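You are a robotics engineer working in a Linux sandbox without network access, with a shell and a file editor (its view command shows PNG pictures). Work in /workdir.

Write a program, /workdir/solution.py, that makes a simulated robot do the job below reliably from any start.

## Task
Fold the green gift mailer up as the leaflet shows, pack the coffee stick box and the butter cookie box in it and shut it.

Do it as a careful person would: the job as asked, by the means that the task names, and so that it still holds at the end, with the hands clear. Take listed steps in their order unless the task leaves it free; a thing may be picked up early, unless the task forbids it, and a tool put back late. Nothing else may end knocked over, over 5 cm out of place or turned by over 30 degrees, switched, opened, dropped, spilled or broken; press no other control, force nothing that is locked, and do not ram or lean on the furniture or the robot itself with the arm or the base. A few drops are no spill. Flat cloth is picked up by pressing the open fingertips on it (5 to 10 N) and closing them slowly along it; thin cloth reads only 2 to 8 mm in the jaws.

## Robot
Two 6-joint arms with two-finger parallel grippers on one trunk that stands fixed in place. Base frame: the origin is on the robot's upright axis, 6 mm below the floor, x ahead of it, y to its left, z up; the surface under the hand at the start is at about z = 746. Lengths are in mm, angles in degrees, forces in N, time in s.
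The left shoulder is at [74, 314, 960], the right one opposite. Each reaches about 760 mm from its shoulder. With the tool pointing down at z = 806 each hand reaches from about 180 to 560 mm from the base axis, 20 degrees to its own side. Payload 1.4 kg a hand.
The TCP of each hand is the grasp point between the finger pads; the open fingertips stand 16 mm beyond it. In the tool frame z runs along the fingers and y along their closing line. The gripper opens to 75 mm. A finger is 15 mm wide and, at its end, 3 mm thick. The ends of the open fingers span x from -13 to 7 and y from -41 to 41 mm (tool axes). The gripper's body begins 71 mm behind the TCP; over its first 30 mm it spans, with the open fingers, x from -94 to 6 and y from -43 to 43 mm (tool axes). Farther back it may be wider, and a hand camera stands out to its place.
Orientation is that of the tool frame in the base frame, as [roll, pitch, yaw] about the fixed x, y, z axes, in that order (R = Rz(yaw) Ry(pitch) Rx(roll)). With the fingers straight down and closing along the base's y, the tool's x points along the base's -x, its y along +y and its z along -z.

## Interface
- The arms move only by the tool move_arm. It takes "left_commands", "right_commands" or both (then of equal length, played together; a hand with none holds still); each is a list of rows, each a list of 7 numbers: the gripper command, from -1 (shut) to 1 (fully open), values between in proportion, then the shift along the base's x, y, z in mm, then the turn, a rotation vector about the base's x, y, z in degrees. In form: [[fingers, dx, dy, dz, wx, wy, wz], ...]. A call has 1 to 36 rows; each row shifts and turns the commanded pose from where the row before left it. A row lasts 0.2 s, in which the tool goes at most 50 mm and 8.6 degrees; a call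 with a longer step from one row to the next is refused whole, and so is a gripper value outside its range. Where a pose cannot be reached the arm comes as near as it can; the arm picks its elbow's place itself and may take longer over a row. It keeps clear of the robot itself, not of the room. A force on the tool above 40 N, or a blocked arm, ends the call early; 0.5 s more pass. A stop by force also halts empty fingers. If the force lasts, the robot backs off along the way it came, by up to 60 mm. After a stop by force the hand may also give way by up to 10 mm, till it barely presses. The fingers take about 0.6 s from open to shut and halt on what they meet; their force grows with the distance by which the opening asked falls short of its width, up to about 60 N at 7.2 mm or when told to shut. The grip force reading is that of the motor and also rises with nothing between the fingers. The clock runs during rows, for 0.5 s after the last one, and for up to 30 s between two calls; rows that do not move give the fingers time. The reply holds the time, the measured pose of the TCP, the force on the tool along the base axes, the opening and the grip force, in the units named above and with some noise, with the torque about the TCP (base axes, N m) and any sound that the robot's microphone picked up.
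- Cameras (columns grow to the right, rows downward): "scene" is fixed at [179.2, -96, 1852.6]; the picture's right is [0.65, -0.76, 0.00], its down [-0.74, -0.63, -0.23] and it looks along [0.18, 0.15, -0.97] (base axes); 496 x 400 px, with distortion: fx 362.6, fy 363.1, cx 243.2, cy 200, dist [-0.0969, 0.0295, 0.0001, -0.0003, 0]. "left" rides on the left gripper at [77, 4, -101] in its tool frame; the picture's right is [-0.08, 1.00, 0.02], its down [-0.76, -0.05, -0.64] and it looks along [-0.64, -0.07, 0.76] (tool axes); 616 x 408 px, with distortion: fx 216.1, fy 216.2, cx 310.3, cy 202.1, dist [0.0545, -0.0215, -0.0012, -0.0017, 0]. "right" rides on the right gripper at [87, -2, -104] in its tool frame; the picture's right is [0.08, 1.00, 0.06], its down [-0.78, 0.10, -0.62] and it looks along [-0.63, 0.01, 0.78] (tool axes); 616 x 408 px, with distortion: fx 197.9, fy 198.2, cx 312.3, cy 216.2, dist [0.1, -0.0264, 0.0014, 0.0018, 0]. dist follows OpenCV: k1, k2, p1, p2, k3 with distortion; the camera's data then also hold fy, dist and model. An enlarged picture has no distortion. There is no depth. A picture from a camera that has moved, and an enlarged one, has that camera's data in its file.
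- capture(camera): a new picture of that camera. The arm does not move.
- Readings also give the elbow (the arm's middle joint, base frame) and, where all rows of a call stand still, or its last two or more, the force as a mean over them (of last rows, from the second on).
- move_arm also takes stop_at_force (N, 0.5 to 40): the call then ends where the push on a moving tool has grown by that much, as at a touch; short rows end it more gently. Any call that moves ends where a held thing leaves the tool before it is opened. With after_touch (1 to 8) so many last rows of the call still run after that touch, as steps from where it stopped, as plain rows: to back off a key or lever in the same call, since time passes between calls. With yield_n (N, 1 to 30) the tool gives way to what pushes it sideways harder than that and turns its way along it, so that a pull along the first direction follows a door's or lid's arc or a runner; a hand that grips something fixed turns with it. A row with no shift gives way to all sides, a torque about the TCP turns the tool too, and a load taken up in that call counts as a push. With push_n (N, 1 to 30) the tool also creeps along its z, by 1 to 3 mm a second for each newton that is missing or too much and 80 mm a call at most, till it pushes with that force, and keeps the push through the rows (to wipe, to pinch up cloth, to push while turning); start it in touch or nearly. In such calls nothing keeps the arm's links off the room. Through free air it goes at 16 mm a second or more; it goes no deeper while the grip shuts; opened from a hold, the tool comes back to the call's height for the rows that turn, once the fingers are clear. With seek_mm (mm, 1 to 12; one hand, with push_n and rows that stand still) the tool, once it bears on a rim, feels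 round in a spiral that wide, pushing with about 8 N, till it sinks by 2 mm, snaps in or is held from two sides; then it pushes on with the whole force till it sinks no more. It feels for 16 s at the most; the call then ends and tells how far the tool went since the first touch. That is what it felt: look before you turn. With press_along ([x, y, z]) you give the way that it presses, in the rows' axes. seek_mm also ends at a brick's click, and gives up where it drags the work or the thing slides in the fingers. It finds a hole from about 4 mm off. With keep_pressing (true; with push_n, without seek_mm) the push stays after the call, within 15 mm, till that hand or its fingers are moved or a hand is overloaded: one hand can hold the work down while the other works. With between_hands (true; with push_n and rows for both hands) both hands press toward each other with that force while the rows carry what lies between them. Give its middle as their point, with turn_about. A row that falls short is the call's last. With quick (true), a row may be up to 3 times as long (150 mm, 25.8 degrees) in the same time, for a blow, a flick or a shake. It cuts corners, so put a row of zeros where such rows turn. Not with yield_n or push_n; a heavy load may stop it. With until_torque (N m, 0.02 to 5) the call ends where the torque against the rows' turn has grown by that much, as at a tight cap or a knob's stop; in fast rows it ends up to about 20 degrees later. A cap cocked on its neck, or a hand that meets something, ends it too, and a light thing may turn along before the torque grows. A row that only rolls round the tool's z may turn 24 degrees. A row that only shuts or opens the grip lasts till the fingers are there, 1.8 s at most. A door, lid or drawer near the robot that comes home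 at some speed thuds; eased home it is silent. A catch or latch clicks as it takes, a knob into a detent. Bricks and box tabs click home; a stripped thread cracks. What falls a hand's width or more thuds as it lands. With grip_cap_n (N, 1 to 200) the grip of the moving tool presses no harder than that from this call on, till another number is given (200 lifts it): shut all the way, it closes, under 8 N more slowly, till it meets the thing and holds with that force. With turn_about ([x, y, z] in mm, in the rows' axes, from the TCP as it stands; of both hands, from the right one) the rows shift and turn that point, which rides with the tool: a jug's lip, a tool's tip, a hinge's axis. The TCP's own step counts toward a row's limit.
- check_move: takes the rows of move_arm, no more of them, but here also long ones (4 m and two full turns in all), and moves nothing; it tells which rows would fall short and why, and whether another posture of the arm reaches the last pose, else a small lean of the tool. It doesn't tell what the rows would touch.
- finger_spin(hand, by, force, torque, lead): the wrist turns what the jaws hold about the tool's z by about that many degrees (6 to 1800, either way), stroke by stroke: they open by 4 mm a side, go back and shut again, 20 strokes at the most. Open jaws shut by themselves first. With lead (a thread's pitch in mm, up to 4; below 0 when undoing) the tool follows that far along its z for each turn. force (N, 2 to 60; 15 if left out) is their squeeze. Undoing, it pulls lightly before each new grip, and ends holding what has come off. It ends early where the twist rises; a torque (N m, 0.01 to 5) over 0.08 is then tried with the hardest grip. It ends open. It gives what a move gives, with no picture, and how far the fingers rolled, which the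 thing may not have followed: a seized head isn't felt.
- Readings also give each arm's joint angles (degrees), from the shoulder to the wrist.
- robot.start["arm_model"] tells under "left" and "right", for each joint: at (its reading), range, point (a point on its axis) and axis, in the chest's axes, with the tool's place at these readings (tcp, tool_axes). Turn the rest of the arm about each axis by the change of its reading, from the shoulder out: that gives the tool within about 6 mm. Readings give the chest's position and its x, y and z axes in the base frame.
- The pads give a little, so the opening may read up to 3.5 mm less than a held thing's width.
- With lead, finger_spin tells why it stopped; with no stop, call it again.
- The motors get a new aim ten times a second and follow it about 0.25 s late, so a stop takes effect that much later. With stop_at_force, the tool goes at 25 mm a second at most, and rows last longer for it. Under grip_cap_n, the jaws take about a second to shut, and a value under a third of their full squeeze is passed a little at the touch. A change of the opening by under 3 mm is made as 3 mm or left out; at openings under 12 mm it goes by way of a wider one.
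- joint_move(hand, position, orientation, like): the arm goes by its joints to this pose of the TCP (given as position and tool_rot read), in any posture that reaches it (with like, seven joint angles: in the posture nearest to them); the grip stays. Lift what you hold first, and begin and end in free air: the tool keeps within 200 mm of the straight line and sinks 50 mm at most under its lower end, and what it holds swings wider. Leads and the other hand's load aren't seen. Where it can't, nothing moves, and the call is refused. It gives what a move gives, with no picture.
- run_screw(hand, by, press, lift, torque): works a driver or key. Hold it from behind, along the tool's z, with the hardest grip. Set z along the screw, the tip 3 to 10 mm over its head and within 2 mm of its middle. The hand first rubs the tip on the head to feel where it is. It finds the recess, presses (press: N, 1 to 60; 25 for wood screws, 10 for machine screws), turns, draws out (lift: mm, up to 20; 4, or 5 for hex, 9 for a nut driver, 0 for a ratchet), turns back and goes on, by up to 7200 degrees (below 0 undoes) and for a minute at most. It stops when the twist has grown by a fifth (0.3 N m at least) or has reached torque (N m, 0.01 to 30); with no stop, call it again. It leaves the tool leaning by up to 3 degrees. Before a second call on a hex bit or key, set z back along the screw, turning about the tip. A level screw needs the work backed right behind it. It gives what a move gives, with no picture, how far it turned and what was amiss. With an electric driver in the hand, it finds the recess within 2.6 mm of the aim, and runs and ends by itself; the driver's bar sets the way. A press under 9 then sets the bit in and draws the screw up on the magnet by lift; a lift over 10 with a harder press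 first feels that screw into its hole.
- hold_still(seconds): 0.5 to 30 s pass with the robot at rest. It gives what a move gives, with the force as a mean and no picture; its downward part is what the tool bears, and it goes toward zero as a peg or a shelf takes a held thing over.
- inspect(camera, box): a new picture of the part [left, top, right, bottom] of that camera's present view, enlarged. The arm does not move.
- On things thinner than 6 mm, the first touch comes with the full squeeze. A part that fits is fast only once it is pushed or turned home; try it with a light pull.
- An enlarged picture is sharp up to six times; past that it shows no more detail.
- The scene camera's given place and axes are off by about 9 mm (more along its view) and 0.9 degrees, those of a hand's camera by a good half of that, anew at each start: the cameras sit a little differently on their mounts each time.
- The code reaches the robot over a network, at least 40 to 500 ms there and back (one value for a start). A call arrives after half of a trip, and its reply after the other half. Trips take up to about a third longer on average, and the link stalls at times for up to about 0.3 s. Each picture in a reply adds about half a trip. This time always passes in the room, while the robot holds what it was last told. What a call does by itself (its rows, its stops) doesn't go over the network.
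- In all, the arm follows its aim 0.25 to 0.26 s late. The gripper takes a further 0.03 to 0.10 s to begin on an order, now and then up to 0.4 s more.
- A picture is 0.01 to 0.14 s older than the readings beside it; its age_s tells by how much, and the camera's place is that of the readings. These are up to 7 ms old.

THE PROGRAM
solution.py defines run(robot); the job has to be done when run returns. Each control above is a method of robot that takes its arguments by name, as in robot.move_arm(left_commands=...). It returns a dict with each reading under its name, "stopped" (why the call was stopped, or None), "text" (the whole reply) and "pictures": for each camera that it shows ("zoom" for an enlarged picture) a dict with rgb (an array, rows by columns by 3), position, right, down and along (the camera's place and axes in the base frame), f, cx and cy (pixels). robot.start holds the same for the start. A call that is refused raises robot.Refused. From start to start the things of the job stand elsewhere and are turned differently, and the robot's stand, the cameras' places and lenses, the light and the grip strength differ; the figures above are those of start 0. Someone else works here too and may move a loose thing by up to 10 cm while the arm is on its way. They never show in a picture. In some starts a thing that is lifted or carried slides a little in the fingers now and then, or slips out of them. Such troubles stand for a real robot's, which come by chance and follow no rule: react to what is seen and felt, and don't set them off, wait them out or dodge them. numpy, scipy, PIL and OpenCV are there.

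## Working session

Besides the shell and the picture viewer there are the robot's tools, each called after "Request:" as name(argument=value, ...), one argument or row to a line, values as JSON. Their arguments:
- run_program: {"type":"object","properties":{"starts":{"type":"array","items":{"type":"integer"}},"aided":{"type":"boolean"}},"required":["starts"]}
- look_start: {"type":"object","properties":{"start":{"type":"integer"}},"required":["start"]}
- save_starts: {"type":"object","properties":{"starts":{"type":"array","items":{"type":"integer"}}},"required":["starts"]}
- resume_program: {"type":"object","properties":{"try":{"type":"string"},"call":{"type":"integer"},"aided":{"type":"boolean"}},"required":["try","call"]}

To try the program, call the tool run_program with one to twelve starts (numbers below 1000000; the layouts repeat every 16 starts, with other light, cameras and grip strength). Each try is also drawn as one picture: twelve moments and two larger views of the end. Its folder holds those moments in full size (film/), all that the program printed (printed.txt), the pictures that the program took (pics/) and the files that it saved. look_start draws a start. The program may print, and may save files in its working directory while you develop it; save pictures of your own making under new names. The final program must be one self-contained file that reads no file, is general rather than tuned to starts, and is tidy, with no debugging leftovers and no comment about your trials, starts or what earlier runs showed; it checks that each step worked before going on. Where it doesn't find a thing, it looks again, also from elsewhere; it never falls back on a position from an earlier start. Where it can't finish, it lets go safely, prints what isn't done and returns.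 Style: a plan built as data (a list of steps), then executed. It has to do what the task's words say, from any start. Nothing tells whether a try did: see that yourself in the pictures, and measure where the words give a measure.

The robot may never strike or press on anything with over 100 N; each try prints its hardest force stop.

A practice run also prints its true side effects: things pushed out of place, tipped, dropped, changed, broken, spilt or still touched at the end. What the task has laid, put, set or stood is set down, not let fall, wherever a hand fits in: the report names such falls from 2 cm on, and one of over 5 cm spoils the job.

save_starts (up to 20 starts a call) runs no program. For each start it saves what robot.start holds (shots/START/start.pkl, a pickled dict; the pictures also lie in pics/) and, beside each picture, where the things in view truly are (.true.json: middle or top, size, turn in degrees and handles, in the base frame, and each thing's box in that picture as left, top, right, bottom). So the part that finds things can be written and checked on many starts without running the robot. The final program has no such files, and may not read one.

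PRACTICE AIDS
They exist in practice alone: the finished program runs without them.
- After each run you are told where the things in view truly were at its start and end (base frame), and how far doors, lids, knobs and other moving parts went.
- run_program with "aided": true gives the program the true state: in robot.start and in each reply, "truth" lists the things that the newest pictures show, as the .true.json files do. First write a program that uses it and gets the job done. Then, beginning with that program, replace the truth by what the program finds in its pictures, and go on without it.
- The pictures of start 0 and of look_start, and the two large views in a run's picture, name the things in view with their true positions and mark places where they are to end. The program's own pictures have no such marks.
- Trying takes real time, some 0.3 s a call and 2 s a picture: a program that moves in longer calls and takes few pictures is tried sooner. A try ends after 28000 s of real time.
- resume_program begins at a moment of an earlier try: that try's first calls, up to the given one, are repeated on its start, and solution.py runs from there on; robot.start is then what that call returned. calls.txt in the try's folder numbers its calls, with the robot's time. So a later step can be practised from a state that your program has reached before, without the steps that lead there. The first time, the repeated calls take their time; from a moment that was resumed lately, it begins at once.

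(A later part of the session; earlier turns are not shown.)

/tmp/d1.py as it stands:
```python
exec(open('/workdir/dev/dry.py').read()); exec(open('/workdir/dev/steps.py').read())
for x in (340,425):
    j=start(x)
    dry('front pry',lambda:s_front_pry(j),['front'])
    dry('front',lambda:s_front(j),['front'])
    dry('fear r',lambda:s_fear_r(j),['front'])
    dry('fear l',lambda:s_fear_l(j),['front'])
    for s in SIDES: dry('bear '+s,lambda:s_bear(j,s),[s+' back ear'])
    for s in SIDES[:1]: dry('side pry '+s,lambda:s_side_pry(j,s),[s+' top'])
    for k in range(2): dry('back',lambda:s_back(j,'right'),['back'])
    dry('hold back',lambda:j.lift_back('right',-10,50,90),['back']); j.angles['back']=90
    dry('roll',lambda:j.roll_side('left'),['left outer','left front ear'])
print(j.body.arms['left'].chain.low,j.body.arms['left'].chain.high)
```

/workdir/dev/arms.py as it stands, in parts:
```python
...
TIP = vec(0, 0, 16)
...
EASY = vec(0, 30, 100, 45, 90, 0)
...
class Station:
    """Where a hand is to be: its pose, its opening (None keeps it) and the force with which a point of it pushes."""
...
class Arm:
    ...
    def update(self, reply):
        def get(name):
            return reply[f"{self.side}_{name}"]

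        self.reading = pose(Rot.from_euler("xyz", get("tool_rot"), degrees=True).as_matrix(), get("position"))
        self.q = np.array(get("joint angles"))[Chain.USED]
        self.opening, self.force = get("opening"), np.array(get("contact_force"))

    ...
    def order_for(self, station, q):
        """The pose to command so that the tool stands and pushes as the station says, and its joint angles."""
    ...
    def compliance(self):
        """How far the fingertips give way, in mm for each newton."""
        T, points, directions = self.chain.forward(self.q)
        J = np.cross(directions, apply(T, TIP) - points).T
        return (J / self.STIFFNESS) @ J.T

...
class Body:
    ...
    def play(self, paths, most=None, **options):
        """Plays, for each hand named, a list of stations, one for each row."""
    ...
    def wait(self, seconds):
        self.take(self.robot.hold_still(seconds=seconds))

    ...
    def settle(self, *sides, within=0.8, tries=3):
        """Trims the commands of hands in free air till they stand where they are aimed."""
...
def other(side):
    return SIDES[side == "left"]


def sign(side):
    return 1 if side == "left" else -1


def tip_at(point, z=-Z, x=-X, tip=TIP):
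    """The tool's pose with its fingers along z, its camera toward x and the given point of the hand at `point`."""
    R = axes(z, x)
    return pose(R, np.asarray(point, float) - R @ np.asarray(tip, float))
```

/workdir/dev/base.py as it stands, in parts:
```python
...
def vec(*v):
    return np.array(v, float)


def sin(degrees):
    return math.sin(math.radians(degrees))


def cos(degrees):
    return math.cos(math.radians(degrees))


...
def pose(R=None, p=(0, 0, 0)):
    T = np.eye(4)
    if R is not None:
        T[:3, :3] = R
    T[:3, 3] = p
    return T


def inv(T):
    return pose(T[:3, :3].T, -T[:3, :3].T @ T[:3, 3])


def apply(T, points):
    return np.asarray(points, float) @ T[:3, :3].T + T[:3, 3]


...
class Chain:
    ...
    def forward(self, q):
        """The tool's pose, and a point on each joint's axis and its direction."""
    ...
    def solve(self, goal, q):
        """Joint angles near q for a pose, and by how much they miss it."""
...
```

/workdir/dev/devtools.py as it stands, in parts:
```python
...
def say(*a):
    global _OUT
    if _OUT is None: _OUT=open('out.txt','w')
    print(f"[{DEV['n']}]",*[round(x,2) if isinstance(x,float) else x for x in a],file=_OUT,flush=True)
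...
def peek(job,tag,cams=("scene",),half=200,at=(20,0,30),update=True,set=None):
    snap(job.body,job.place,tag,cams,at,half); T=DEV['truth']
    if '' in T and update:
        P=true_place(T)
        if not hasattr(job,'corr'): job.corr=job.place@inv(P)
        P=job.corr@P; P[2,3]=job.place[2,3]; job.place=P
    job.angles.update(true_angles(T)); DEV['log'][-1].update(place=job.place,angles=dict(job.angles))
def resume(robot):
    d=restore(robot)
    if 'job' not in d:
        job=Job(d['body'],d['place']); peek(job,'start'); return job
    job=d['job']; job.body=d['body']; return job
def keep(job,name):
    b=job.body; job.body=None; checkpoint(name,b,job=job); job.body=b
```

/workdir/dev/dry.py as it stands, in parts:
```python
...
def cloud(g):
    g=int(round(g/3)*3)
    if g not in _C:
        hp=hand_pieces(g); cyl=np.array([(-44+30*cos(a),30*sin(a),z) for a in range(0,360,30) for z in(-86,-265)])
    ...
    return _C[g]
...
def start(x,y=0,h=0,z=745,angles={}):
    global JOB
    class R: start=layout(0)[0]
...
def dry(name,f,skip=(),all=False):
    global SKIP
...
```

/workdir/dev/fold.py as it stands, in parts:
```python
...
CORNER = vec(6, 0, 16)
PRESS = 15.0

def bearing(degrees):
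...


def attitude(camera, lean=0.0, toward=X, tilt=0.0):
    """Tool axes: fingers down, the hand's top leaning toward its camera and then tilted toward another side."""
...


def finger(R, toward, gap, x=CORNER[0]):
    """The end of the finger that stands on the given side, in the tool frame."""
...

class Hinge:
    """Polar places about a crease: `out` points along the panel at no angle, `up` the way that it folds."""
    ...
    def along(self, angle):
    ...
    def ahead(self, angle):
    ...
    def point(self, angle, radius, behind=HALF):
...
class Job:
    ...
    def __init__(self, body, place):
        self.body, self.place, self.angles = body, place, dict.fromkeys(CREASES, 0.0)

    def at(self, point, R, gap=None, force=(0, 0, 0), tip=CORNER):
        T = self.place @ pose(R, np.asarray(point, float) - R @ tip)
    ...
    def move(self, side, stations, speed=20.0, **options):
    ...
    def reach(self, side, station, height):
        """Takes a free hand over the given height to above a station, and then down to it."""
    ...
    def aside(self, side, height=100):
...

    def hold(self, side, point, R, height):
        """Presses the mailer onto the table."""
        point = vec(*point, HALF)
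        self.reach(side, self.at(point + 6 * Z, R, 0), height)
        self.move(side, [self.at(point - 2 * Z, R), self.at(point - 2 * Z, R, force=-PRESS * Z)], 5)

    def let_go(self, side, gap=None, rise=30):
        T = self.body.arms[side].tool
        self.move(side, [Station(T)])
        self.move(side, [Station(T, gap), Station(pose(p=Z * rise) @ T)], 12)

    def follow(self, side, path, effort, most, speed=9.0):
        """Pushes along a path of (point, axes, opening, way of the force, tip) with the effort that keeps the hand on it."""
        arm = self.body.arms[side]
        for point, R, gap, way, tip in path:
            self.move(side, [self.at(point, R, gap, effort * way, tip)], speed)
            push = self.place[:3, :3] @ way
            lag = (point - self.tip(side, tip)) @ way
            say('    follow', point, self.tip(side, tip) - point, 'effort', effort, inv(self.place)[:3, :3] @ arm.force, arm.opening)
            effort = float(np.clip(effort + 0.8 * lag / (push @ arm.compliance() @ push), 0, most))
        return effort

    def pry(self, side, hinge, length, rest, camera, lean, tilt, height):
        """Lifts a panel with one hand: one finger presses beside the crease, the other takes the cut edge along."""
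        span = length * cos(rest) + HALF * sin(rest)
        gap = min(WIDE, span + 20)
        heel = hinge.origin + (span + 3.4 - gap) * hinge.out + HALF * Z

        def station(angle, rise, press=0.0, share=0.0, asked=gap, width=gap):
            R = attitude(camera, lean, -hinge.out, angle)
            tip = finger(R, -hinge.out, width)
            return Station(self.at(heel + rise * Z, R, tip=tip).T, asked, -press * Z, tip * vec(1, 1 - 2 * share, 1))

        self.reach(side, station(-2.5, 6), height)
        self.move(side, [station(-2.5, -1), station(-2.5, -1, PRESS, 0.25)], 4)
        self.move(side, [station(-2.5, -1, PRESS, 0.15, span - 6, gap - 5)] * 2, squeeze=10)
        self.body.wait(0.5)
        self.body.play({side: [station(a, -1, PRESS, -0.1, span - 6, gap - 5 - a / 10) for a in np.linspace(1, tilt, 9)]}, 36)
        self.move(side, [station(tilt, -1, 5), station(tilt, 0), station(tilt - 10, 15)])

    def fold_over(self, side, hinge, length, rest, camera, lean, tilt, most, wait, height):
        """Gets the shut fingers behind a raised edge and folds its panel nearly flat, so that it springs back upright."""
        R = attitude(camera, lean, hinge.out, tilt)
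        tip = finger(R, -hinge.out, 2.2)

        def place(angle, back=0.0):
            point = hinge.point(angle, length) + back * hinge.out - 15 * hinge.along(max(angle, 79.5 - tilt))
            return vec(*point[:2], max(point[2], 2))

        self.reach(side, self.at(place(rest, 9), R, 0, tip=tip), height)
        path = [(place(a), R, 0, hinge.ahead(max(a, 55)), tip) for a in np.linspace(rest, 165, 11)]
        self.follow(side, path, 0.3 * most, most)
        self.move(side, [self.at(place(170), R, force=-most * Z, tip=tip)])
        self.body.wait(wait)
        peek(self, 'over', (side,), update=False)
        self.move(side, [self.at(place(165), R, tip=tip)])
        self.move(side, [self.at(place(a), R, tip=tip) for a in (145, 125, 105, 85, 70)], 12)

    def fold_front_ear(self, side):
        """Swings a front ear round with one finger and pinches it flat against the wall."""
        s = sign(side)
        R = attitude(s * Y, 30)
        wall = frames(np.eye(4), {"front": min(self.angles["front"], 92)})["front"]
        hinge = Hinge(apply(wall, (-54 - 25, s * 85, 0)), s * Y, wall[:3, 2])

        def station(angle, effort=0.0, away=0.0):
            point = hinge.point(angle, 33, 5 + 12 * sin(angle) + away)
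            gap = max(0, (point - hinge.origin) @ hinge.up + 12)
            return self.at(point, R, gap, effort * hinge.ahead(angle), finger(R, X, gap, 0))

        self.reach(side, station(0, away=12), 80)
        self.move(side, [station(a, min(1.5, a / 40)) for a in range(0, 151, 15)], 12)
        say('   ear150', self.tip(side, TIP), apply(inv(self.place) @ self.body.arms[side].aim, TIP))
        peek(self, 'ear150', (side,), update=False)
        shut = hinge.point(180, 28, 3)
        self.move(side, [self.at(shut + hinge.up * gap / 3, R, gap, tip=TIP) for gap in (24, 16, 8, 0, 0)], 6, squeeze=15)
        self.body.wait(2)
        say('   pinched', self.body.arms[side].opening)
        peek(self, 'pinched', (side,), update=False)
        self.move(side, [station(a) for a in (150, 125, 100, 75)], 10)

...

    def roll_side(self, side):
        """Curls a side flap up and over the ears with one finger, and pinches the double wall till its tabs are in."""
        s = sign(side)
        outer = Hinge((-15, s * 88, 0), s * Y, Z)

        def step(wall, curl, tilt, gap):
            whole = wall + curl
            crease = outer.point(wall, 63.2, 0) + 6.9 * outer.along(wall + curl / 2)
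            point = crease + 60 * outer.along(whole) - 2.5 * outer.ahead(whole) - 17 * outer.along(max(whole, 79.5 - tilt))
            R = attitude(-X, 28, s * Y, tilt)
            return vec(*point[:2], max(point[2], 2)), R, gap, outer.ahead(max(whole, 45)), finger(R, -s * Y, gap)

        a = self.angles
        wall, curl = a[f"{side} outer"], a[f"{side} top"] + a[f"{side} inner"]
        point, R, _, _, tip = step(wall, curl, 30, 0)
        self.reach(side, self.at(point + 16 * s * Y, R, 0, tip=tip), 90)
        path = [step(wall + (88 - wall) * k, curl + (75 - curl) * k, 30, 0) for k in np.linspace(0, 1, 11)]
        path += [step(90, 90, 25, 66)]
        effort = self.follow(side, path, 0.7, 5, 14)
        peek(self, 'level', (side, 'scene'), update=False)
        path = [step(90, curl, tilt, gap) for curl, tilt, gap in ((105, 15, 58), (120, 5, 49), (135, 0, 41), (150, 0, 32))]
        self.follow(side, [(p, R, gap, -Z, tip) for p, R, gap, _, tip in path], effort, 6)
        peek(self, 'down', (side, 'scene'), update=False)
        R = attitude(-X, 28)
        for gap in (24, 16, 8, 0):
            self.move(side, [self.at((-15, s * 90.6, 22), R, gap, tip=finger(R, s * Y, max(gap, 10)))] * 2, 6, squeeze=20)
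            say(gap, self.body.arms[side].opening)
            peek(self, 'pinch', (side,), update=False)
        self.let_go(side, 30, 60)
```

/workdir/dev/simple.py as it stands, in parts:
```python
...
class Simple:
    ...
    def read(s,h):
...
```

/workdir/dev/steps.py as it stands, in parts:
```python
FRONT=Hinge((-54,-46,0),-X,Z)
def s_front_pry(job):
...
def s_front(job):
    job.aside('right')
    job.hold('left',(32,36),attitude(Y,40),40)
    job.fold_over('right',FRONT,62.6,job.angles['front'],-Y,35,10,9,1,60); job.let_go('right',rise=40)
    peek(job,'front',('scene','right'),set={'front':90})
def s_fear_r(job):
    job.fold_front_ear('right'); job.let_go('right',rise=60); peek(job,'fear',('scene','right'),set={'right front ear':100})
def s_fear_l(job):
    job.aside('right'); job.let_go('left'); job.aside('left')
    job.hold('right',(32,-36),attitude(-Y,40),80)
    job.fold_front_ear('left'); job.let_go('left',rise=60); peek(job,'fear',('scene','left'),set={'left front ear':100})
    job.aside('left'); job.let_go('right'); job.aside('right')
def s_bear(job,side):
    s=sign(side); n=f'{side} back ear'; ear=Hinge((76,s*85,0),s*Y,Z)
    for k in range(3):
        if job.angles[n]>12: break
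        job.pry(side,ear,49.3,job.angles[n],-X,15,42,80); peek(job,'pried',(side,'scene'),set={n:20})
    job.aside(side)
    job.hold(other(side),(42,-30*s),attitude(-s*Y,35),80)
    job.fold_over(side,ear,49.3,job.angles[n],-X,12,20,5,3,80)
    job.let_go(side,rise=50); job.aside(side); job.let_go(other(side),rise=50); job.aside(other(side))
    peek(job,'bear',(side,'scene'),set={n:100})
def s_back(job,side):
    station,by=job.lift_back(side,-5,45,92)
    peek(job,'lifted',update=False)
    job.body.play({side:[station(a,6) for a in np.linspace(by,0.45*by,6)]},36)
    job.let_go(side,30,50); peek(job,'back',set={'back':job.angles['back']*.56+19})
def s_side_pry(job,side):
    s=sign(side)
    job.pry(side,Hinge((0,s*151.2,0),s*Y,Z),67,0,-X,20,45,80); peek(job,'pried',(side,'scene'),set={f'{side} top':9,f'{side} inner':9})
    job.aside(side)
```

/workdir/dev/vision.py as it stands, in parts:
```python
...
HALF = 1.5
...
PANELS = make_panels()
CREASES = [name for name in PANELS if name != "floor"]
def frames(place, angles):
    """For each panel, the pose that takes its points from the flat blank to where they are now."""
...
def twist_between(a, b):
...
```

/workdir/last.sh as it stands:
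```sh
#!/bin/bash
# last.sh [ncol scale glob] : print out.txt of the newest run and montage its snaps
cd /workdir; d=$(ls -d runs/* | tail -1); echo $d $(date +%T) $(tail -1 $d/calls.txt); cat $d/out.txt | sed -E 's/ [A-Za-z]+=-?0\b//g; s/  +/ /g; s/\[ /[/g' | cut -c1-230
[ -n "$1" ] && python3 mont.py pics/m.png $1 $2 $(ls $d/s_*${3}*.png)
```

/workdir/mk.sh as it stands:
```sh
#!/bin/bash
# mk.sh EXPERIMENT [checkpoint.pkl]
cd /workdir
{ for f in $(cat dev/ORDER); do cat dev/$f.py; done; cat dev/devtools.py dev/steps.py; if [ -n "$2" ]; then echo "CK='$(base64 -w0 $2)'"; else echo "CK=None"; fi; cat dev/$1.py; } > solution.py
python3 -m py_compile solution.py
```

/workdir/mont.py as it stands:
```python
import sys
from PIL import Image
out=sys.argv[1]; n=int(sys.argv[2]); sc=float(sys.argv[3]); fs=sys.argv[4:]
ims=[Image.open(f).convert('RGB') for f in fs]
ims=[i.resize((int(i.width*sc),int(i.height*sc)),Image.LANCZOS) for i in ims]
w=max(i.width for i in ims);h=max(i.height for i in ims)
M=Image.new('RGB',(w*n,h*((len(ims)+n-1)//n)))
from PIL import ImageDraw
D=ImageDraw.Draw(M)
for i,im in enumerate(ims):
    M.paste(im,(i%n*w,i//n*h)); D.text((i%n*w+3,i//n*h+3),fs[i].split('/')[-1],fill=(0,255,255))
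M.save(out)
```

View /workdir/pics/m.png

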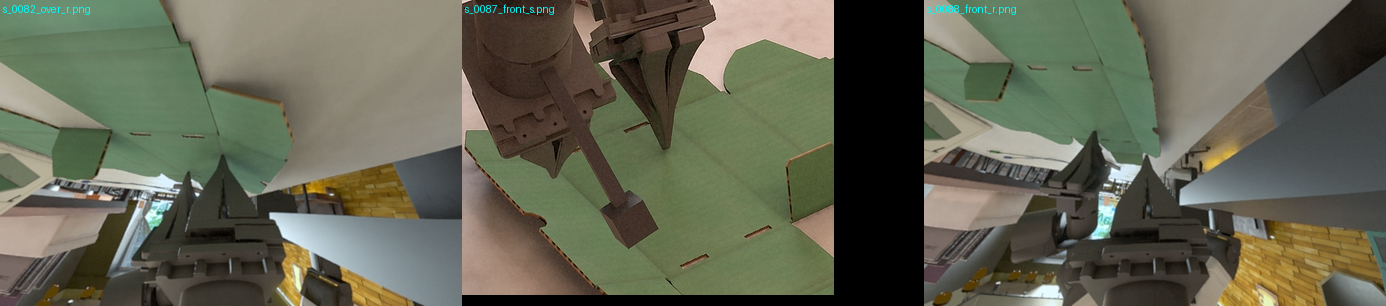

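```bash
cd /workdir && cat > /tmp/o1.py <<'EOF'
exec(open('/workdir/dev/dry.py').read())
rng=np.random.default_rng(0)
P=cloud(0)[0][::2]
def ev(j,side,st):
    a=j.body.arms[side]; sent,q=a.order_for(st,EASY); T=a.chain.forward(q)[0]; qs=a.chain.solve(sent,q)[0]
    m=np.minimum(np.minimum(q,qs)-a.chain.low,a.chain.high-np.maximum(q,qs)).min()-np.linalg.norm(twist_between(T,st.T))
    W,C=apply(T,P),apply(sent,P)
    base=min(np.maximum(Q[:,0]-170,Q[:,2]-860).min() for Q in(W,C))
    return W,C,min(m*2,(q[2]-30)),base,W[P[:,2]<-12,2].min()-j.place[2,3]
jobs=[start(350),start(415)]
for wl in (30,42):
  data=[]
  for j in jobs:
    h=Hinge((-54,-20,0),-X,Z); R=attitude(-Y,wl,-X,10); tip=finger(R,X,2.2); Ws=[];Cs=[];card=[]
    for a in (50,90,130,168):
        f=a/168*7; pt=h.point(a,62.6)-15*h.along(max(a,70))
        W,C,*_=ev(j,'right',j.at(pt,R,0,f*h.ahead(a),tip)); Ws.append(W);Cs.append((cKDTree(C),-0.7*f*h.ahead(a)[0]))
    for a in range(20,171,10):
        F=frames(j.place,{'front':a}); card+=[apply(F[n],PANELS[n].points) for n in('front','left front ear')]
    data.append((j,cKDTree(np.vstack(Ws)),Cs,cKDTree(np.vstack(card))))
  def score(p,show=False):
    b,lean,tilt,dy=p; out=[]
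    for j,W0,Cs,card in data:
        R=attitude(bearing(b),lean,bearing(b-90),tilt)
        W,C,m,base,tab=ev(j,'left',j.at((28,-20+dy,0),R,0,(-3,0,-18)))
        out.append([m,base+8,tab,W0.query(W)[0].min(),min(c.query(C)[0].min() for c,_ in Cs),card.query(W)[0].min()+5])
    if show: print(wl,np.array(p),np.array(out).min(0))
    return np.min(out)
  for b in (90,135,180):
    for dy in (0,20):
        best=max(((score((b,l,t,dy)),l,t) for l,t in {90:[(40,0),(45,0),(45,-10),(45,10)],135:[(20,30),(30,30),(20,40),(30,40),(35,25)],180:[(0,30),(0,40),(-10,40),(5,35)]}[b]))
        score((b,*best[1:],dy),True)
EOF
python3 /tmp/o1.py
```

```text
30 [90 45 10  0] [ 52.3 134.9  10.8   2.1   3.3  20.3]
30 [90 45 10 20] [ 55.  135.9  10.8   2.6  15.1  22.7]
30 [135  20  30   0] [ 35.7 108.5  21.7  16.2  29.6  10.4]
30 [135  20  30  20] [ 39.4 109.5  21.7  23.7  42.   12.6]
30 [180   0  40   0] [49.6 81.3 17.6 21.  54.2 14.7]
30 [180   0  30  20] [45.5 85.8 21.9 17.4 54.5 24.4]
42 [90 45 10  0] [ 52.3 134.9  10.8   1.3   6.3  20.3]
42 [90 45 10 20] [ 55.  135.9  10.8   3.   18.9  22.7]
42 [135  20  30   0] [ 35.7 108.5  21.7  22.9  32.8  10.4]
42 [135  20  30  20] [ 39.4 109.5  21.7  37.8  45.8  12.6]
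42 [180   0  30   0] [42.1 85.  21.9 24.  42.8 24.4]
42 [180   0  30  20] [45.5 85.8 21.9 38.  57.7 24.4]
```

```bash
cd /workdir && python3 - <<'EOF'
s=open('dev/fold.py').read()
a=s.index("    def hold("); b=s.index("    def let_go(")
s=s[:a]+'''    def hold(self, side, point, height):
        """Presses the mailer onto the table, the hand tilted out of the other one's way."""
        point, R = vec(*point, HALF), attitude(-X, 0, sign(side) * Y, 36)
        self.reach(side, self.at(point + 7 * Z, R, 0, tip=TIP), height)
        self.holding = {side: self.at(point - 2 * Z, R, 0, -HOLD * Z, TIP)}
        self.move(side, [self.at(point - 2 * Z, R, tip=TIP), self.holding[side]], 5)

    def push(self, side, station, speed):
        """Moves a hand that pushes on the mailer. If the other one holds it down, that one leans against the push."""
        held = self.holding.get(other(side))
        brace = {other(side): [Station(held.T, None, held.push[:3] - vec(0.6, 0.6, 0) * station.push[:3])]} if held else {}
        self.body.move(speed, **{side: [station]}, **brace)

'''+s[b:]
s=s.replace("PRESS = 15.0","PRESS, HOLD = 15.0, 18.0").replace("dict.fromkeys(CREASES, 0.0)\n","dict.fromkeys(CREASES, 0.0)\n        self.holding = {}\n")
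s=s.replace("rise=30):\n","rise=30):\n        self.holding.pop(side, None)\n")
a=s.index("    def follow("); b=s.index("    def pry(")
s=s[:a]+'''    def follow(self, side, path, speed=9.0, more=0.5):
        """Pushes along a path of (point, axes, opening, tip, way, expected force), harder where the hand lags."""
        arm = self.body.arms[side]
        for point, R, gap, tip, way, force in path:
            self.push(side, self.at(point, R, gap, max(force + more, 0) * way, tip), speed)
            push = self.place[:3, :3] @ way
            lag = (point - self.tip(side, tip)) @ way
            say('  fol', point, self.tip(side, tip) - point, force + more, inv(self.place)[:3, :3] @ arm.force, arm.opening, self.tip(other(side), TIP))
            more = float(np.clip(more + 0.7 * lag / (push @ arm.compliance() @ push), -3, 3))
        return more

'''+s[b:]
s=s.replace('''        path = [(place(a), R, 0, hinge.ahead(max(a, 55)), tip) for a in np.linspace(rest, 165, 11)]
        self.follow(side, path, 0.3 * most, most)
        self.move(side, [self.at(place(170), R, force=-most * Z, tip=tip)])
''','''        self.follow(side, [(place(a, min(0, a - 60) / 6), R, 0, tip, hinge.ahead(a), most * (a - rest) / (165 - rest))
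                           for a in np.linspace(rest, 165, 11)])
        self.push(side, self.at(place(170), R, force=-(most + 2) * Z, tip=tip), 9)
''')
s=s.replace('''return vec(*point[:2], max(point[2], 2)), R, gap, outer.ahead(max(whole, 45)), finger(R, -s * Y, gap)''','''way = outer.ahead(min(whole, 180))
            return vec(*point[:2], max(point[2], 2)), R, gap, finger(R, -s * Y, gap), way, whole / 80''')
s=s.replace("point, R, _, _, tip = step(wall, curl, 30, 0)","point, R, _, tip = step(wall, curl, 30, 0)[:4]")
s=s.replace("effort = self.follow(side, path, 0.7, 5, 14)","more = self.follow(side, path, 14)").replace("self.follow(side, [(p, R, gap, -Z, tip) for p, R, gap, _, tip in path], effort, 6)","self.follow(side, path, 6, more)")
open('dev/fold.py','w').write(s)
s=open('dev/steps.py').read()
s=s.replace("Hinge((-54,-46,0)","Hinge((-54,-28,0)").replace("(32,36),attitude(Y,40),40","(28,-20),40").replace("-Y,35,10,9,1,60","-Y,35,10,7,1,60")
s=s.replace("job.hold('right',(32,-36),attitude(-Y,40),80)","job.hold('right',(20,10),80)").replace("(42,-30*s),attitude(-s*Y,35),80","(42,-15*s),80").replace("-X,12,20,5,3,80","-X,12,20,3.5,3,80")
s=s.replace("    job.fold_front_ear('right')","    assert job.angles['front']>75\n    job.fold_front_ear('right')")
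open('dev/steps.py','w').write(s)
s=open('dev/devtools.py').read()
s=s.replace("job=d['job']; job.body=d['body']; return job","job=d['job']; job.body=d['body']; job.__dict__.setdefault('holding',{}); job.angles={**dict.fromkeys(CREASES,0.),**job.angles}; return job")
open('dev/devtools.py','w').write(s)
EOF
sed -i 's/for x in (340,425)/for x in (345,400)/' /tmp/d1.py; python3 /tmp/d1.py
cat > dev/e8.py <<'EOF'
def main(robot):
    job=resume(robot)
    s_side_pry(job,'left'); s_side_pry(job,'right')
    s_front_pry(job); keep(job,'pried'); s_front(job); keep(job,'front')
    s_fear_r(job); s_fear_l(job); keep(job,'fears')
    s_bear(job,'left'); keep(job,'ears')
EOF
./mk.sh e8 runs/027_start15/ck_pried.pkl
```

```text
345 front pry: base -2 (r:pry/s_front_pry)
345 front: base -1 (r:reach/fold_over)
345 fear r: 
345 fear l: 
345 bear left: 
345 bear right: card 0 (l:hold/s_bear fing-left back ear)
345 side pry left: card 0 (l:pry/s_side_pry rail-left front ear)
345 back: joint -2 (r:reach/lift_back j3); card 4 (r:s_back cam-front)
345 back: 
345 hold back: joint -13 (r:reach/lift_back j3); card 0 (r:lift_back fing-right front ear)
345 roll: base 6 (l:push/follow); card 6 (l:roll_side fing-left back ear)
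400 front pry: 
400 front: 
400 fear r: 
400 fear l: 
400 bear left: joint -26 (l:reach/aside j3); elbow 14 (l:pry/s_bear); card 4 (l:pry/s_bear cam-front)
400 bear right: joint -25 (r:reach/aside j3); elbow 14 (r:pry/s_bear); card 0 (l:hold/s_bear fing-left back ear)
400 side pry left: card 0 (l:pry/s_side_pry rail-left front ear)
400 back: joint -239 (r:lift_back/s_back j1); elbow 3 (r:lift_back/s_back); table -179 (r:let_go/s_back fing); card 0 (r:lift_back/s_back motor-left front ear); own 3 (r:reach/lift_back fing-right back ear)
400 back: joint -323 (r:reach/lift_back j1); elbow 3 (r:reach/lift_back); table -180 (r:reach/lift_back fing); card 0 (r:lift_back/s_back motor-left front ear); own 0 (r:reach/lift_back motor-back)
400 hold back: joint -325 (r:reach/lift_back j1); elbow 3 (r:reach/lift_back); table -180 (r:reach/lift_back fing); card 0 (r:lift_back motor-left front ear); own 0 (r:reach/lift_back motor-back)
400 roll: card 6 (l:roll_side fing-left back ear); hands 1 (l:let_go/roll_side); cmd 0 (l:roll_side)
[-147.  -87.    3.  -87.    3. -117.] [172. 117. 174.  87. 177. 117.]
```

```bash
cd /workdir && python3 - <<'EOF'
s=open('dev/fold.py').read()
s=s.replace("def hold(self, side, point, height):","def hold(self, side, point, height, R=None):").replace("point, R = vec(*point, HALF), attitude(-X, 0, sign(side) * Y, 36)","point, R = vec(*point, HALF), attitude(-X, 0, sign(side) * Y, 36) if R is None else R")
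open('dev/fold.py','w').write(s)
s=open('dev/steps.py').read()
s=s.replace("(42,-15*s),80","(40,-25*s),80,attitude(-s*Y,30)")
open('dev/steps.py','w').write(s)
EOF
./mk.sh e8 runs/027_start15/ck_pried.pkl
```

```text
(no output)
```

Request:
resume_program(
  try="027_start15",
  call=150,
  aided=true,
)

```text
start 15: the program ran to its end; ended at 288 s after 102 calls; force stops 1, the hardest at 42 N; side effects: gift mailer right front ear is still touched; picture: runs/030_start15/film.png
truly, at the start (base frame, mm): green gift mailer middle [372.0, 36.0, 750.0], turned -97.0 degrees; coffee stick box middle [484.0, 309.0, 758.0], turned -63.0 degrees; green gift mailer inside top [376.0, 35.0, 752.0], turned -97.0 degrees; butter cookie box middle [377.0, -385.0, 758.0], turned -45.0 degrees; green gift mailer right wall top middle [353.0, -118.0, 750.0], turned to 0.0 degrees (shut 90.0, open 0.0); green gift mailer right outer wall middle [357.0, -83.0, 750.0], turned to -0.0 degrees (shut 90.0, open 0.0); green gift mailer right front ear middle [275.0, -62.0, 750.0], turned to -0.0 degrees (shut 90.0, open 0.0); green gift mailer right inner wall middle [349.0, -152.0, 750.0], turned to 0.0 degrees (shut 90.0, open 0.0); green gift mailer right back ear middle [442.0, -83.0, 750.0], turned to 0.0 degrees (shut 90.0, open 0.0); green gift mailer front wall middle [287.0, 46.0, 750.0], turned to 0.0 degrees (shut 90.0, open 0.0); green gift mailer back wall middle [457.0, 25.0, 750.0], turned to -0.0 degrees (shut 90.0, open 0.0); green gift mailer right lid wing middle [528.0, -84.0, 750.0], turned to 0.0 degrees (shut 90.0, open 0.0); green gift mailer left front ear middle [302.0, 154.0, 750.0], turned to -0.0 degrees (shut 90.0, open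 0.0); green gift mailer lid middle [540.0, 15.0, 750.0], turned to -0.0 degrees (shut 90.0, open 0.0); green gift mailer left outer wall middle [386.0, 155.0, 750.0], turned to -0.0 degrees (shut 90.0, open 0.0); green gift mailer left inner wall middle [395.0, 223.0, 750.0], turned to 0.0 degrees (shut 90.0, open 0.0)
truly, at the end (base frame, mm): green gift mailer middle [370.0, 24.0, 750.0], turned -96.0 degrees; coffee stick box middle [484.0, 309.0, 758.0], turned -63.0 degrees; green gift mailer inside top [374.0, 24.0, 752.0], turned -96.0 degrees; butter cookie box middle [377.0, -385.0, 758.0], turned -45.0 degrees; green gift mailer right front ear middle [287.0, -73.0, 777.0], turned to -32.3 degrees (shut 90.0, open 0.0); green gift mailer back wall middle [455.0, 15.0, 750.0], turned to 0.0 degrees (shut 90.0, open 0.0); green gift mailer right outer wall middle [357.0, -95.0, 750.0], turned to 0.3 degrees (shut 90.0, open 0.0); green gift mailer right wall top middle [353.0, -130.0, 751.0], turned to 0.3 degrees (shut 90.0, open 0.0); green gift mailer front wall middle [310.0, 31.0, 781.0], turned to 79.0 degrees (shut 90.0, open 0.0); green gift mailer right back ear middle [445.0, -64.0, 774.0], turned to 101.5 degrees (shut 90.0, open 0.0); green gift mailer right inner wall middle [350.0, -164.0, 751.0], turned to 0.1 degrees (shut 90.0, open 0.0); green gift mailer left back ear middle [465.0, 123.0, 754.0], turned to 9.4 degrees (shut 90.0, open 0.0); green gift mailer left outer wall middle [382.0, 144.0, 750.0], turned to 0.0 degrees (shut 90.0, open 0.0); green gift mailer lid middle [538.0, 7.0, 750.0], turned to -0.0 degrees (shut 90.0, open 0.0); green gift mailer left front ear middle [308.0, 136.0, 777.0], turned to -34.1 degrees (shut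 90.0, open 0.0); green gift mailer left wall top middle [386.0, 178.0, 750.0], turned to 0.3 degrees (shut 90.0, open 0.0)
truly, parts that move: green gift mailer right wall top turns from 90 (shut) to 0 (open) degrees: 0 at the start, 0 to 0.4 on the way, 0.3 at the end; green gift mailer right outer wall turns from 90 (shut) to 0 (open) degrees: -0 at the start, -0 to 0.3 on the way, 0.3 at the end; green gift mailer right front ear turns from 90 (shut) to 0 (open) degrees: -0 at the start, -68.6 to -0 on the way, -32.3 at the end; green gift mailer right inner wall turns from 90 (shut) to 0 (open) degrees: 0 at the start, -0.2 to 0.1 on the way, 0.1 at the end; green gift mailer right back ear turns from 90 (shut) to 0 (open) degrees: 0 at the start, 0 to 101.6 on the way, 101.5 at the end; green gift mailer front wall turns from 90 (shut) to 0 (open) degrees: 0 at the start, 0 to 158.3 on the way, 79 at the end; green gift mailer back wall turns from 90 (shut) to 0 (open) degrees: -0 at the start, -0 to -0 on the way, 0 at the end; green gift mailer right lid wing turns from 90 (shut) to 0 (open) degrees: 0 at the start, 0 to 0 on the way, 0 at the end
```

```bash
cd /workdir && ./last.sh 5 0.45
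```

```text
runs/030_start15 15:23:51 252 287.8 s move_arm
[15] SNAP pried [369.0, 28.0, 750.0] -96.0 0 front=13 Lbe=9 Linner=14
[34] SNAP pried [369.0, 28.0, 750.0] -96.0 0 front=13 Linner=14 Rbe=102
[55] SNAP pried [369.0, 27.0, 750.0] -96.0 0 front=20 Lbe=9 Linner=14 Rbe=102
[55] CHECKPOINT pried call 55 time 236.4 real 58
[73] fol [-101.4 -28. 6.3] [-12.2 0.8 -1. ] 0.5 [-4.9 -1. -0.7] 0.0 [26.3 -17.8 -0.9]
[74] fol [-96.8 -28. 20.4] [-12.7 0.7 -3.6] 1.93 [-4.5 -0.5 -0.5] 0.0 [26. -18.2 -1.2]
[75] fol [-89. -28. 32.4] [-11.8 1.3 -1.6] 3.78 [-7.3 -0.8 0.5] 0.0 [24.4 -18.6 -1.2]
[76] fol [-77.8 -28. 41.4] [-8.1 1.1 2.5] 5.1 [-8.3 -2. 3.3] 0.0 [22.2 -18.2 -2.1]
[77] fol [-65.2 -28. 46.3] [11.1 1.4 8.6] 5.8 [-3.6 -0.1 -1.3] 0.0 [23.1 -18.5 -1.4]
[78] fol [-53.3 -28. 47.6] [14.2 1.6 5.6] 5.33 [-5.3 -0.6 0.5] 0.0 [23.5 -18.7 -1.2]
[79] fol [-41.4 -28. 45.9] [10.5 1.2 4.4] 4.5 [-5.2 -4.5 1.6] 0.0 [23. -18.1 -1.7]
[80] fol [-30.3 -28. 41.3] [8.7 1.3 4. ] 3.96 [-0.1 1.4 1. ] 0.0 [24.2 -18.7 -1. ]
[81] fol [-20.8 -28. 34.1] [6.1 1.1 4.9] 3.65 [-3.5 0. 4.3] 0.0 [24.7 -18.8 -1.1]
[82] fol [-13.3 -28. 24.7] [0.5 5.4 8.9] 4.15 [-5.8 -1.3 6.7] 0.0 [24.8 -18.5 -1. ]
[83] fol [-8.4 -28. 13.8] [-1.1 5. 14.6] 6.96 [-6.9 -4.5 15.2] 0.0 [25.3 -18.6 -1.2]
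[86] SNAP over [369.0, 24.0, 750.0] -95.0 0 front=158 Lfe=-69 Lbe=9 Rfe=-69 Rbe=102
[92] SNAP front [369.0, 24.0, 750.0] -95.0 0 front=88 Lfe=-34 Lbe=9 Rfe=-34 Rbe=102
[92] CHECKPOINT front call 92 time 278.1 real 111
[102] NOTE stopped in row 2 (right hand): the force on the tool passed its limit at 42 N (the readings are from after the stop); the commanded pose is now the measured one {'stops so far': '1, the hardest at 42 N', 'stopped in row
[102] Traceback (most recent call last):
 File "solution.py", line 1050, in run
 try: main(Spy(robot))
 ~~~~^^^^^^^^^^^^
 File "solution.py", line 1128, in main
 s_fear_r(job); s_fear_l(job); keep(job,'fears')
 ~~~~~~~~^^^^^
 File "solution.py", line 1098, in s_fear_r
 job.fold_front_ear('right'); job.let_go('right',rise=60); peek(job,'fear',('scene','right'),set={'right front ear':100})
 ~~~~~~~~~~~~~~~~~~^^^^^^^^^
 File "solution.py", line 921, in fold_front_ear
 self.move(side, [station(a, min(1.5, a / 40)) for a in range(0, 151, 15)], 12)
 ~~~~~~~~~^^^^^^^^^^^^^^^^^^^^^^^^^^^^^^^^^^^^^^^^^^^^^^^^^^^^^^^^^^^^^^^^^^^^^
 File "solution.py", line 823, in move
 self.body.move(speed, **options, **{side: stations})
 ~~~~~~~~~~~~~~^^^^^^^^^^^^^^^^^^^^^^^^^^^^^^^^^^^^^^
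 File "solution.py", line 540, in move
 self.play({side: path[1:] for side, path in paths.items()}, **({"grip_cap_n": squeeze} if squeeze else {}))
 ~~~~~~~~~^^^^^^^^^^^^^^^^^^^^^^^^^^^^^^^^^^^^^^^^^^^^^^^^^^^^^^^^^^^^^^^^^^^^^^^^^^^^^^^^^^^^^^^^^^^^^^^^^^
 File "solution.py", line 521, in play
 raise Trouble(f"a move ended early: {reply['stopped'] or short[0]}")
<run_path>.Trouble: a move ended early: stopped in row 2 (right hand): the force on the tool passed its limit at 42 N (the readings are from after the stop); the commanded pose is now the measured one

[102] END real 124
```

```bash
cd /workdir && python3 mont.py pics/m.png 3 0.75 runs/030_start15/s_00[89]*.png
```

```text
(no output)
```

View /workdir/pics/m.png

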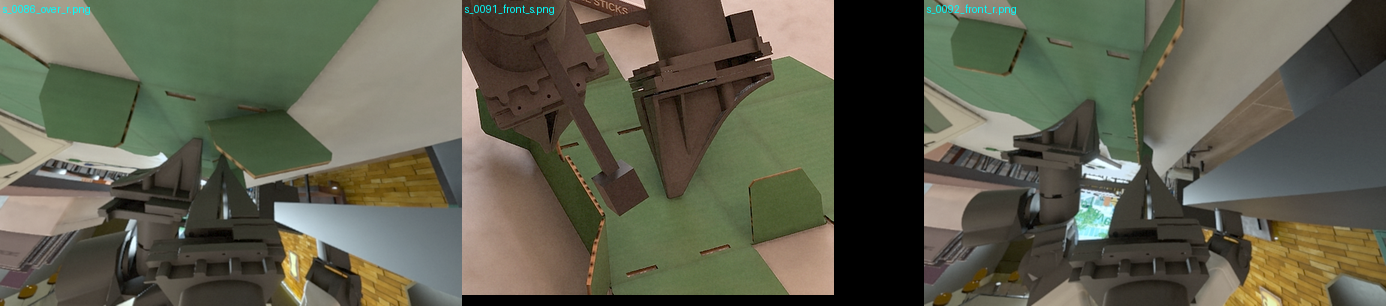

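```bash
cd /workdir && python3 - <<'EOF'
s=open('dev/fold.py').read()
s=s.replace('''        self.reach(side, station(0, away=12), 80)
        self.move(side, [station(a, min(1.5, a / 40)) for a in range(0, 151, 15)], 12)
''','''        rest = self.angles[f"{side} front ear"]
        self.reach(side, station(rest - 30, away=5), 80)
        for a in np.arange(150, rest - 20, -20)[::-1]:
            self.push(side, station(a, 1 + 1.5 * (a - rest) / (150 - rest)), 14)
            say(a, self.tip(side, TIP) - apply(inv(self.place) @ self.body.arms[side].aim, TIP), inv(self.place)[:3, :3] @ self.body.arms[side].force)
            peek(self, 'ear', (side,), update=False)
''').replace("5 + 12 * sin(angle) + away","5 + 6 * abs(sin(angle)) + away").replace("        peek(self, 'ear150', (side,), update=False)\n","")
open('dev/fold.py','w').write(s)
EOF
cat > dev/e8.py <<'EOF'
def main(robot):
    job=resume(robot)
    s_fear_r(job); assert job.angles['right front ear']>60
    s_fear_l(job); keep(job,'fears')
    s_bear(job,'left'); keep(job,'ears')
EOF
./mk.sh e8 runs/030_start15/ck_front.pkl
```

```text
(no output)
```

Request:
resume_program(
  try="030_start15",
  call=242,
  aided=true,
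)

```text
start 15: the program ran to its end; ended at 308 s after 37 calls; force stops 0; side effects: gift mailer is still touched; picture: runs/031_start15/film.png
truly, at the start (base frame, mm): green gift mailer middle [372.0, 36.0, 750.0], turned -97.0 degrees; coffee stick box middle [484.0, 309.0, 758.0], turned -63.0 degrees; green gift mailer inside top [376.0, 35.0, 752.0], turned -97.0 degrees; butter cookie box middle [377.0, -385.0, 758.0], turned -45.0 degrees; green gift mailer right wall top middle [353.0, -118.0, 750.0], turned to 0.0 degrees (shut 90.0, open 0.0); green gift mailer right outer wall middle [357.0, -83.0, 750.0], turned to -0.0 degrees (shut 90.0, open 0.0); green gift mailer right front ear middle [275.0, -62.0, 750.0], turned to -0.0 degrees (shut 90.0, open 0.0); green gift mailer right inner wall middle [349.0, -152.0, 750.0], turned to 0.0 degrees (shut 90.0, open 0.0); green gift mailer right back ear middle [442.0, -83.0, 750.0], turned to 0.0 degrees (shut 90.0, open 0.0); green gift mailer front wall middle [287.0, 46.0, 750.0], turned to 0.0 degrees (shut 90.0, open 0.0); green gift mailer back wall middle [457.0, 25.0, 750.0], turned to -0.0 degrees (shut 90.0, open 0.0); green gift mailer right lid wing middle [528.0, -84.0, 750.0], turned to 0.0 degrees (shut 90.0, open 0.0); green gift mailer left front ear middle [302.0, 154.0, 750.0], turned to -0.0 degrees (shut 90.0, open 0.0); green gift mailer lid middle [540.0, 15.0, 750.0], turned to -0.0 degrees (shut 90.0, open 0.0); green gift mailer left outer wall middle [386.0, 155.0, 750.0], turned to -0.0 degrees (shut 90.0, open 0.0); green gift mailer left inner wall middle [395.0, 223.0, 750.0], turned to 0.0 degrees (shut 90.0, open 0.0)
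truly, at the end (base frame, mm): green gift mailer middle [372.0, 23.0, 750.0], turned -94.0 degrees; coffee stick box middle [484.0, 309.0, 758.0], turned -63.0 degrees; green gift mailer inside top [376.0, 23.0, 752.0], turned -94.0 degrees; butter cookie box middle [377.0, -385.0, 758.0], turned -45.0 degrees; green gift mailer back wall middle [458.0, 17.0, 750.0], turned to 0.0 degrees (shut 90.0, open 0.0); green gift mailer right front ear middle [311.0, -82.0, 780.0], turned to 2.1 degrees (shut 90.0, open 0.0); green gift mailer front wall middle [317.0, 26.0, 781.0], turned to 88.5 degrees (shut 90.0, open 0.0); green gift mailer right back ear middle [451.0, -63.0, 774.0], turned to 101.5 degrees (shut 90.0, open 0.0); green gift mailer right outer wall middle [364.0, -97.0, 750.0], turned to -0.0 degrees (shut 90.0, open 0.0); green gift mailer left back ear middle [463.0, 125.0, 754.0], turned to 9.4 degrees (shut 90.0, open 0.0); green gift mailer left outer wall middle [380.0, 143.0, 751.0], turned to 0.6 degrees (shut 90.0, open 0.0); green gift mailer right wall top middle [362.0, -132.0, 750.0], turned to 1.2 degrees (shut 90.0, open 0.0); green gift mailer lid middle [541.0, 11.0, 750.0], turned to 0.0 degrees (shut 90.0, open 0.0); green gift mailer left front ear middle [311.0, 132.0, 780.0], turned to -33.4 degrees (shut 90.0, open 0.0); green gift mailer right inner wall middle [359.0, -166.0, 751.0], turned to 0.1 degrees (shut 90.0, open 0.0); green gift mailer left wall top middle [382.0, 177.0, 751.0], turned to 0.3 degrees (shut 90.0, open 0.0)
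truly, parts that move: green gift mailer right wall top turns from 90 (shut) to 0 (open) degrees: 0 at the start, 0 to 1.9 on the way, 1.2 at the end; green gift mailer right outer wall turns from 90 (shut) to 0 (open) degrees: -0 at the start, -2.2 to -0 on the way, -0 at the end; green gift mailer right front ear turns from 90 (shut) to 0 (open) degrees: -0 at the start, -68.6 to 13.9 on the way, 2.1 at the end; green gift mailer right inner wall turns from 90 (shut) to 0 (open) degrees: 0 at the start, -0.2 to 0.1 on the way, 0.1 at the end; green gift mailer right back ear turns from 90 (shut) to 0 (open) degrees: 0 at the start, 0 to 101.6 on the way, 101.5 at the end; green gift mailer front wall turns from 90 (shut) to 0 (open) degrees: 0 at the start, 0 to 158.3 on the way, 88.5 at the end; green gift mailer back wall turns from 90 (shut) to 0 (open) degrees: -0 at the start, -0 to -0 on the way, 0 at the end; green gift mailer right lid wing turns from 90 (shut) to 0 (open) degrees: 0 at the start, 0 to 0 on the way, 0 at the end
```

```bash
cd /workdir && ./last.sh 6 0.4
```

```text
runs/031_start15 15:28:48 279 307.7 s capture
[6] -50.0 [4. -0.4 -1.4] [0.8 1.3 0.3]
[7] SNAP ear [369.0, 24.0, 750.0] -95.0 0 front=88 Lbe=9 Rfe=-25 Rbe=102
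[8] -30.0 [4.1 0.8 -0.4] [0. 1.8 -1.2]
[9] SNAP ear [369.0, 24.0, 750.0] -95.0 0 front=88 Lfe=-34 Lbe=9 Rfe=-13 Rbe=102
[10] -10.0 [5.8 2.4 2. ] [-2.5 -0.1 0.3]
[11] SNAP ear [369.0, 24.0, 750.0] -95.0 0 front=89 Lfe=-34 Lbe=9 Rfe=1 Rbe=102
[12] 10.0 [5.3 4.2 2.1] [-1.9 -0.5 0.6]
[13] SNAP ear [369.0, 24.0, 750.0] -95.0 0 front=97 Lfe=-34 Lbe=9 Rfe=6 Rbe=102
[14] 30.0 [0.5 3.6 2. ] [-4.4 -2.5 1.4]
[15] SNAP ear [369.0, 24.0, 750.0] -95.0 0 front=100 Lfe=-34 Lbe=9 Rfe=14 Rbe=102
[16] 50.0 [-8.4 -0.6 2.2] [-4.8 -3.8 3.6]
[17] SNAP ear [369.0, 24.0, 750.0] -95.0 0 front=101 Lfe=-34 Lbe=9 Rfe=14 Rbe=102
[18] 70.0 [-16.2 -5.3 1.1] [-5.7 -5.2 4.7]
[19] SNAP ear [369.0, 24.0, 751.0] -95.0 0 front=104 Lfe=-34 Lbe=9 Rfe=14 Rbe=102 Router=-1 Rtop=1
[20] 90.0 [-23.3 -10.5 -0.9] [-5.5 -5.5 4. ]
[21] SNAP ear [369.0, 24.0, 751.0] -95.0 0 front=106 Lfe=-34 Lbe=9 Rfe=13 Rbe=102 Router=-2 Rtop=2
[22] 110.0 [-28. -11.6 -2.1] [-4.3 -4.3 1.6]
[23] SNAP ear [369.0, 24.0, 751.0] -95.0 1 front=108 Lfe=-33 Lbe=9 Louter=1 Rfe=13 Rbe=102 Router=-2 Rtop=2
[24] 130.0 [-28.2 -8.4 -3.7] [-2.8 -2.9 1.6]
[25] SNAP ear [369.0, 24.0, 751.0] -95.0 1 front=108 Lfe=-33 Lbe=9 Louter=1 Rfe=12 Rbe=102 Router=-2 Rtop=2
[26] 150.0 [-29.1 -10.8 -4.3] [-3.2 -2.6 1.3]
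[27] SNAP ear [369.0, 25.0, 750.0] -95.0 0 front=102 Lfe=-33 Lbe=9 Louter=1 Rfe=11 Rbe=102 Rtop=1
[27] ear150 [-79.2 -71.3 21.4] [-50.1 -60.4 25.7]
[31] pinched 0.0
[32] SNAP pinched [369.0, 25.0, 750.0] -96.0 0 front=103 Lbe=9 Louter=1 Rfe=6 Rbe=102 Rtop=1
[37] SNAP fear [372.0, 23.0, 750.0] -94.0 0 front=88 Lfe=-33 Lbe=9 Louter=1 Rfe=2 Rbe=102 Rtop=1
[37] Traceback (most recent call last):
 File "solution.py", line 1053, in run
 try: main(Spy(robot))
 ~~~~^^^^^^^^^^^^
 File "solution.py", line 1129, in main
 s_fear_r(job); assert job.angles['right front ear']>60
 ^^^^^^^^^^^^^^^^^^^^^^^^^^^^^^^^
AssertionError

[37] END real 153
```

```bash
cd /workdir && python3 - <<'EOF'
s=open('dev/fold.py').read()
a=s.index("    def fold_front_ear("); b=s.index("    def roll_side(")
s=s[:a]+'''    def pinch(self, side, panel, grip, height):
        """Takes a panel by its faces. `grip` is the tool's pose on the flat blank."""
        T = frames(self.place, self.angles)[panel] @ grip
        self.reach(side, Station(T @ pose(p=-45 * Z), 30), height)
        self.move(side, [Station(T, 30)], 15)
        self.body.settle(side)
        self.move(side, [Station(T, 0)] * 3, squeeze=60)
        self.body.wait(0.5)
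        self.pinched[side] = (panel, grip)
        say('   pinched', self.body.arms[side].opening)

    def bend(self, side, goals, press, on):
        """Takes the pinched panel along as creases turn to their goals, and presses a point of the floor onto the table."""
        panel, grip = self.pinched[side]

        def station(share):
            T = frames(self.place, {n: a + (goals.get(n, a) - a) * share for n, a in self.angles.items()})[panel] @ grip
            return Station(T, 0, -press * Z, apply(inv(T) @ self.place, (*on, 0)))

        count = max(math.ceil(sum(abs(goal - self.angles[name]) for name, goal in goals.items()) / 6), 1)
        self.move(side, [station(0)])
        self.body.play({side: [station(k / count) for k in range(1, count + 1)]}, 36)
        self.angles.update(goals)

    def fold_front_ear(self, side):
        """Rolls the hand with a pinched front ear, so far that the ear springs back to a right angle."""
        s, ear = sign(side), f"{side} front ear"
        first = self.angles[ear] < 28
        self.pinch(side, ear, tip_at((-54 - 28, s * (85 + 38), 0), X, s * Y if first else -s * Y), 80)
        wall, most = self.angles["front"], 72 if first else 162
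        self.bend(side, {"front": 80}, 8, (-50, s * 55))
        self.bend(side, {ear: most}, 8, (-50, s * 55))
        self.body.wait(3)
        peek(self, 'ear', (side, 'scene'), update=False)
        self.bend(side, {ear: 0.58 * most}, 8, (-50, s * 55))
        self.bend(side, {"front": min(wall, 88)}, 4, (-50, s * 55))
        self.let_go(side, 30, 55)

    def lift_back(self, side, first, last, goal):
        """Pinches a standing back ear and turns it about the back wall's crease, the hand leaning more and more."""
        s, ear, rest = sign(side), f"{side} back ear", self.angles["back"]
        by = min(goal - rest, last - first)
        lean = first - rest
        self.pinch(side, ear, tip_at((54 + 28, s * (85 + 27), 0), vec(sin(lean), -s * cos(lean), 0), -X, (-3, 0, 5)), 90)
        self.bend(side, {ear: 90}, 6, (45, s * 70))
        self.bend(side, {"back": rest + by}, 6, (45, s * 70))

'''+s[b:]
s=s.replace("self.holding = {}\n","self.holding, self.pinched = {}, {}\n")
open('dev/fold.py','w').write(s)
s=open('dev/steps.py').read()
a=s.index("def s_fear_r"); b=s.index("def s_bear")
s=s[:a]+'''def s_fear(job,side):
    n=f'{side} front ear'
    for k in range(3):
        if job.angles[n]>75: break
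        assert job.angles['front']>70
        job.fold_front_ear(side); peek(job,'fear',('scene',side))
    job.aside(side)
'''+s[b:]
s=s.replace("job.let_go('right',rise=40)\n","job.let_go('right',rise=40); job.aside('right'); job.let_go('left'); job.aside('left')\n")
a=s.index("def s_back"); b=s.index("def s_side_pry")
s=s[:a]+'''def s_back(job,side):
    job.lift_back(side,5,45,92)
    peek(job,'lifted',update=False)
    job.bend(side,{'back':0.56*job.angles['back']-6},6,(45,sign(side)*70))
    job.let_go(side,30,50); peek(job,'back')
'''+s[b:]
open('dev/steps.py','w').write(s)
s=open('dev/devtools.py').read()
s=s.replace("job.__dict__.setdefault('holding',{});","job.__dict__.setdefault('holding',{}); job.__dict__.setdefault('pinched',{});")
open('dev/devtools.py','w').write(s)
s=open('/tmp/d1.py').read()
s=s.replace("s_fear_r(j)","s_fear(j,'right')").replace("s_fear_l(j)","s_fear(j,'left')").replace("(345,400)","(370,)").replace("start(x)","start(x,24,-5,750)")
open('/tmp/d1.py','w').write(s)
EOF
python3 /tmp/d1.py
```

```text
370 front pry: 
370 front: 
370 fear r: 
370 fear l: joint -13 (l:bend/fold_front_ear j5)
370 bear left: 
370 bear right: joint -32 (r:pry/s_bear j3); elbow 17 (r:pry/s_bear)
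370 side pry left: card 0 (l:pry/s_side_pry fing-left front ear)
370 back: card 2 (r:bend/lift_back cam-front)
370 back: 
370 hold back: joint -7 (r:reach/pinch j3); elbow 34 (r:reach/pinch); card 1 (r:bend/lift_back fing-right front ear)
370 roll: card 6 (l:roll_side fing-left back ear)
[-147.  -87.    3.  -87.    3. -117.] [172. 117. 174.  87. 177. 117.]
```

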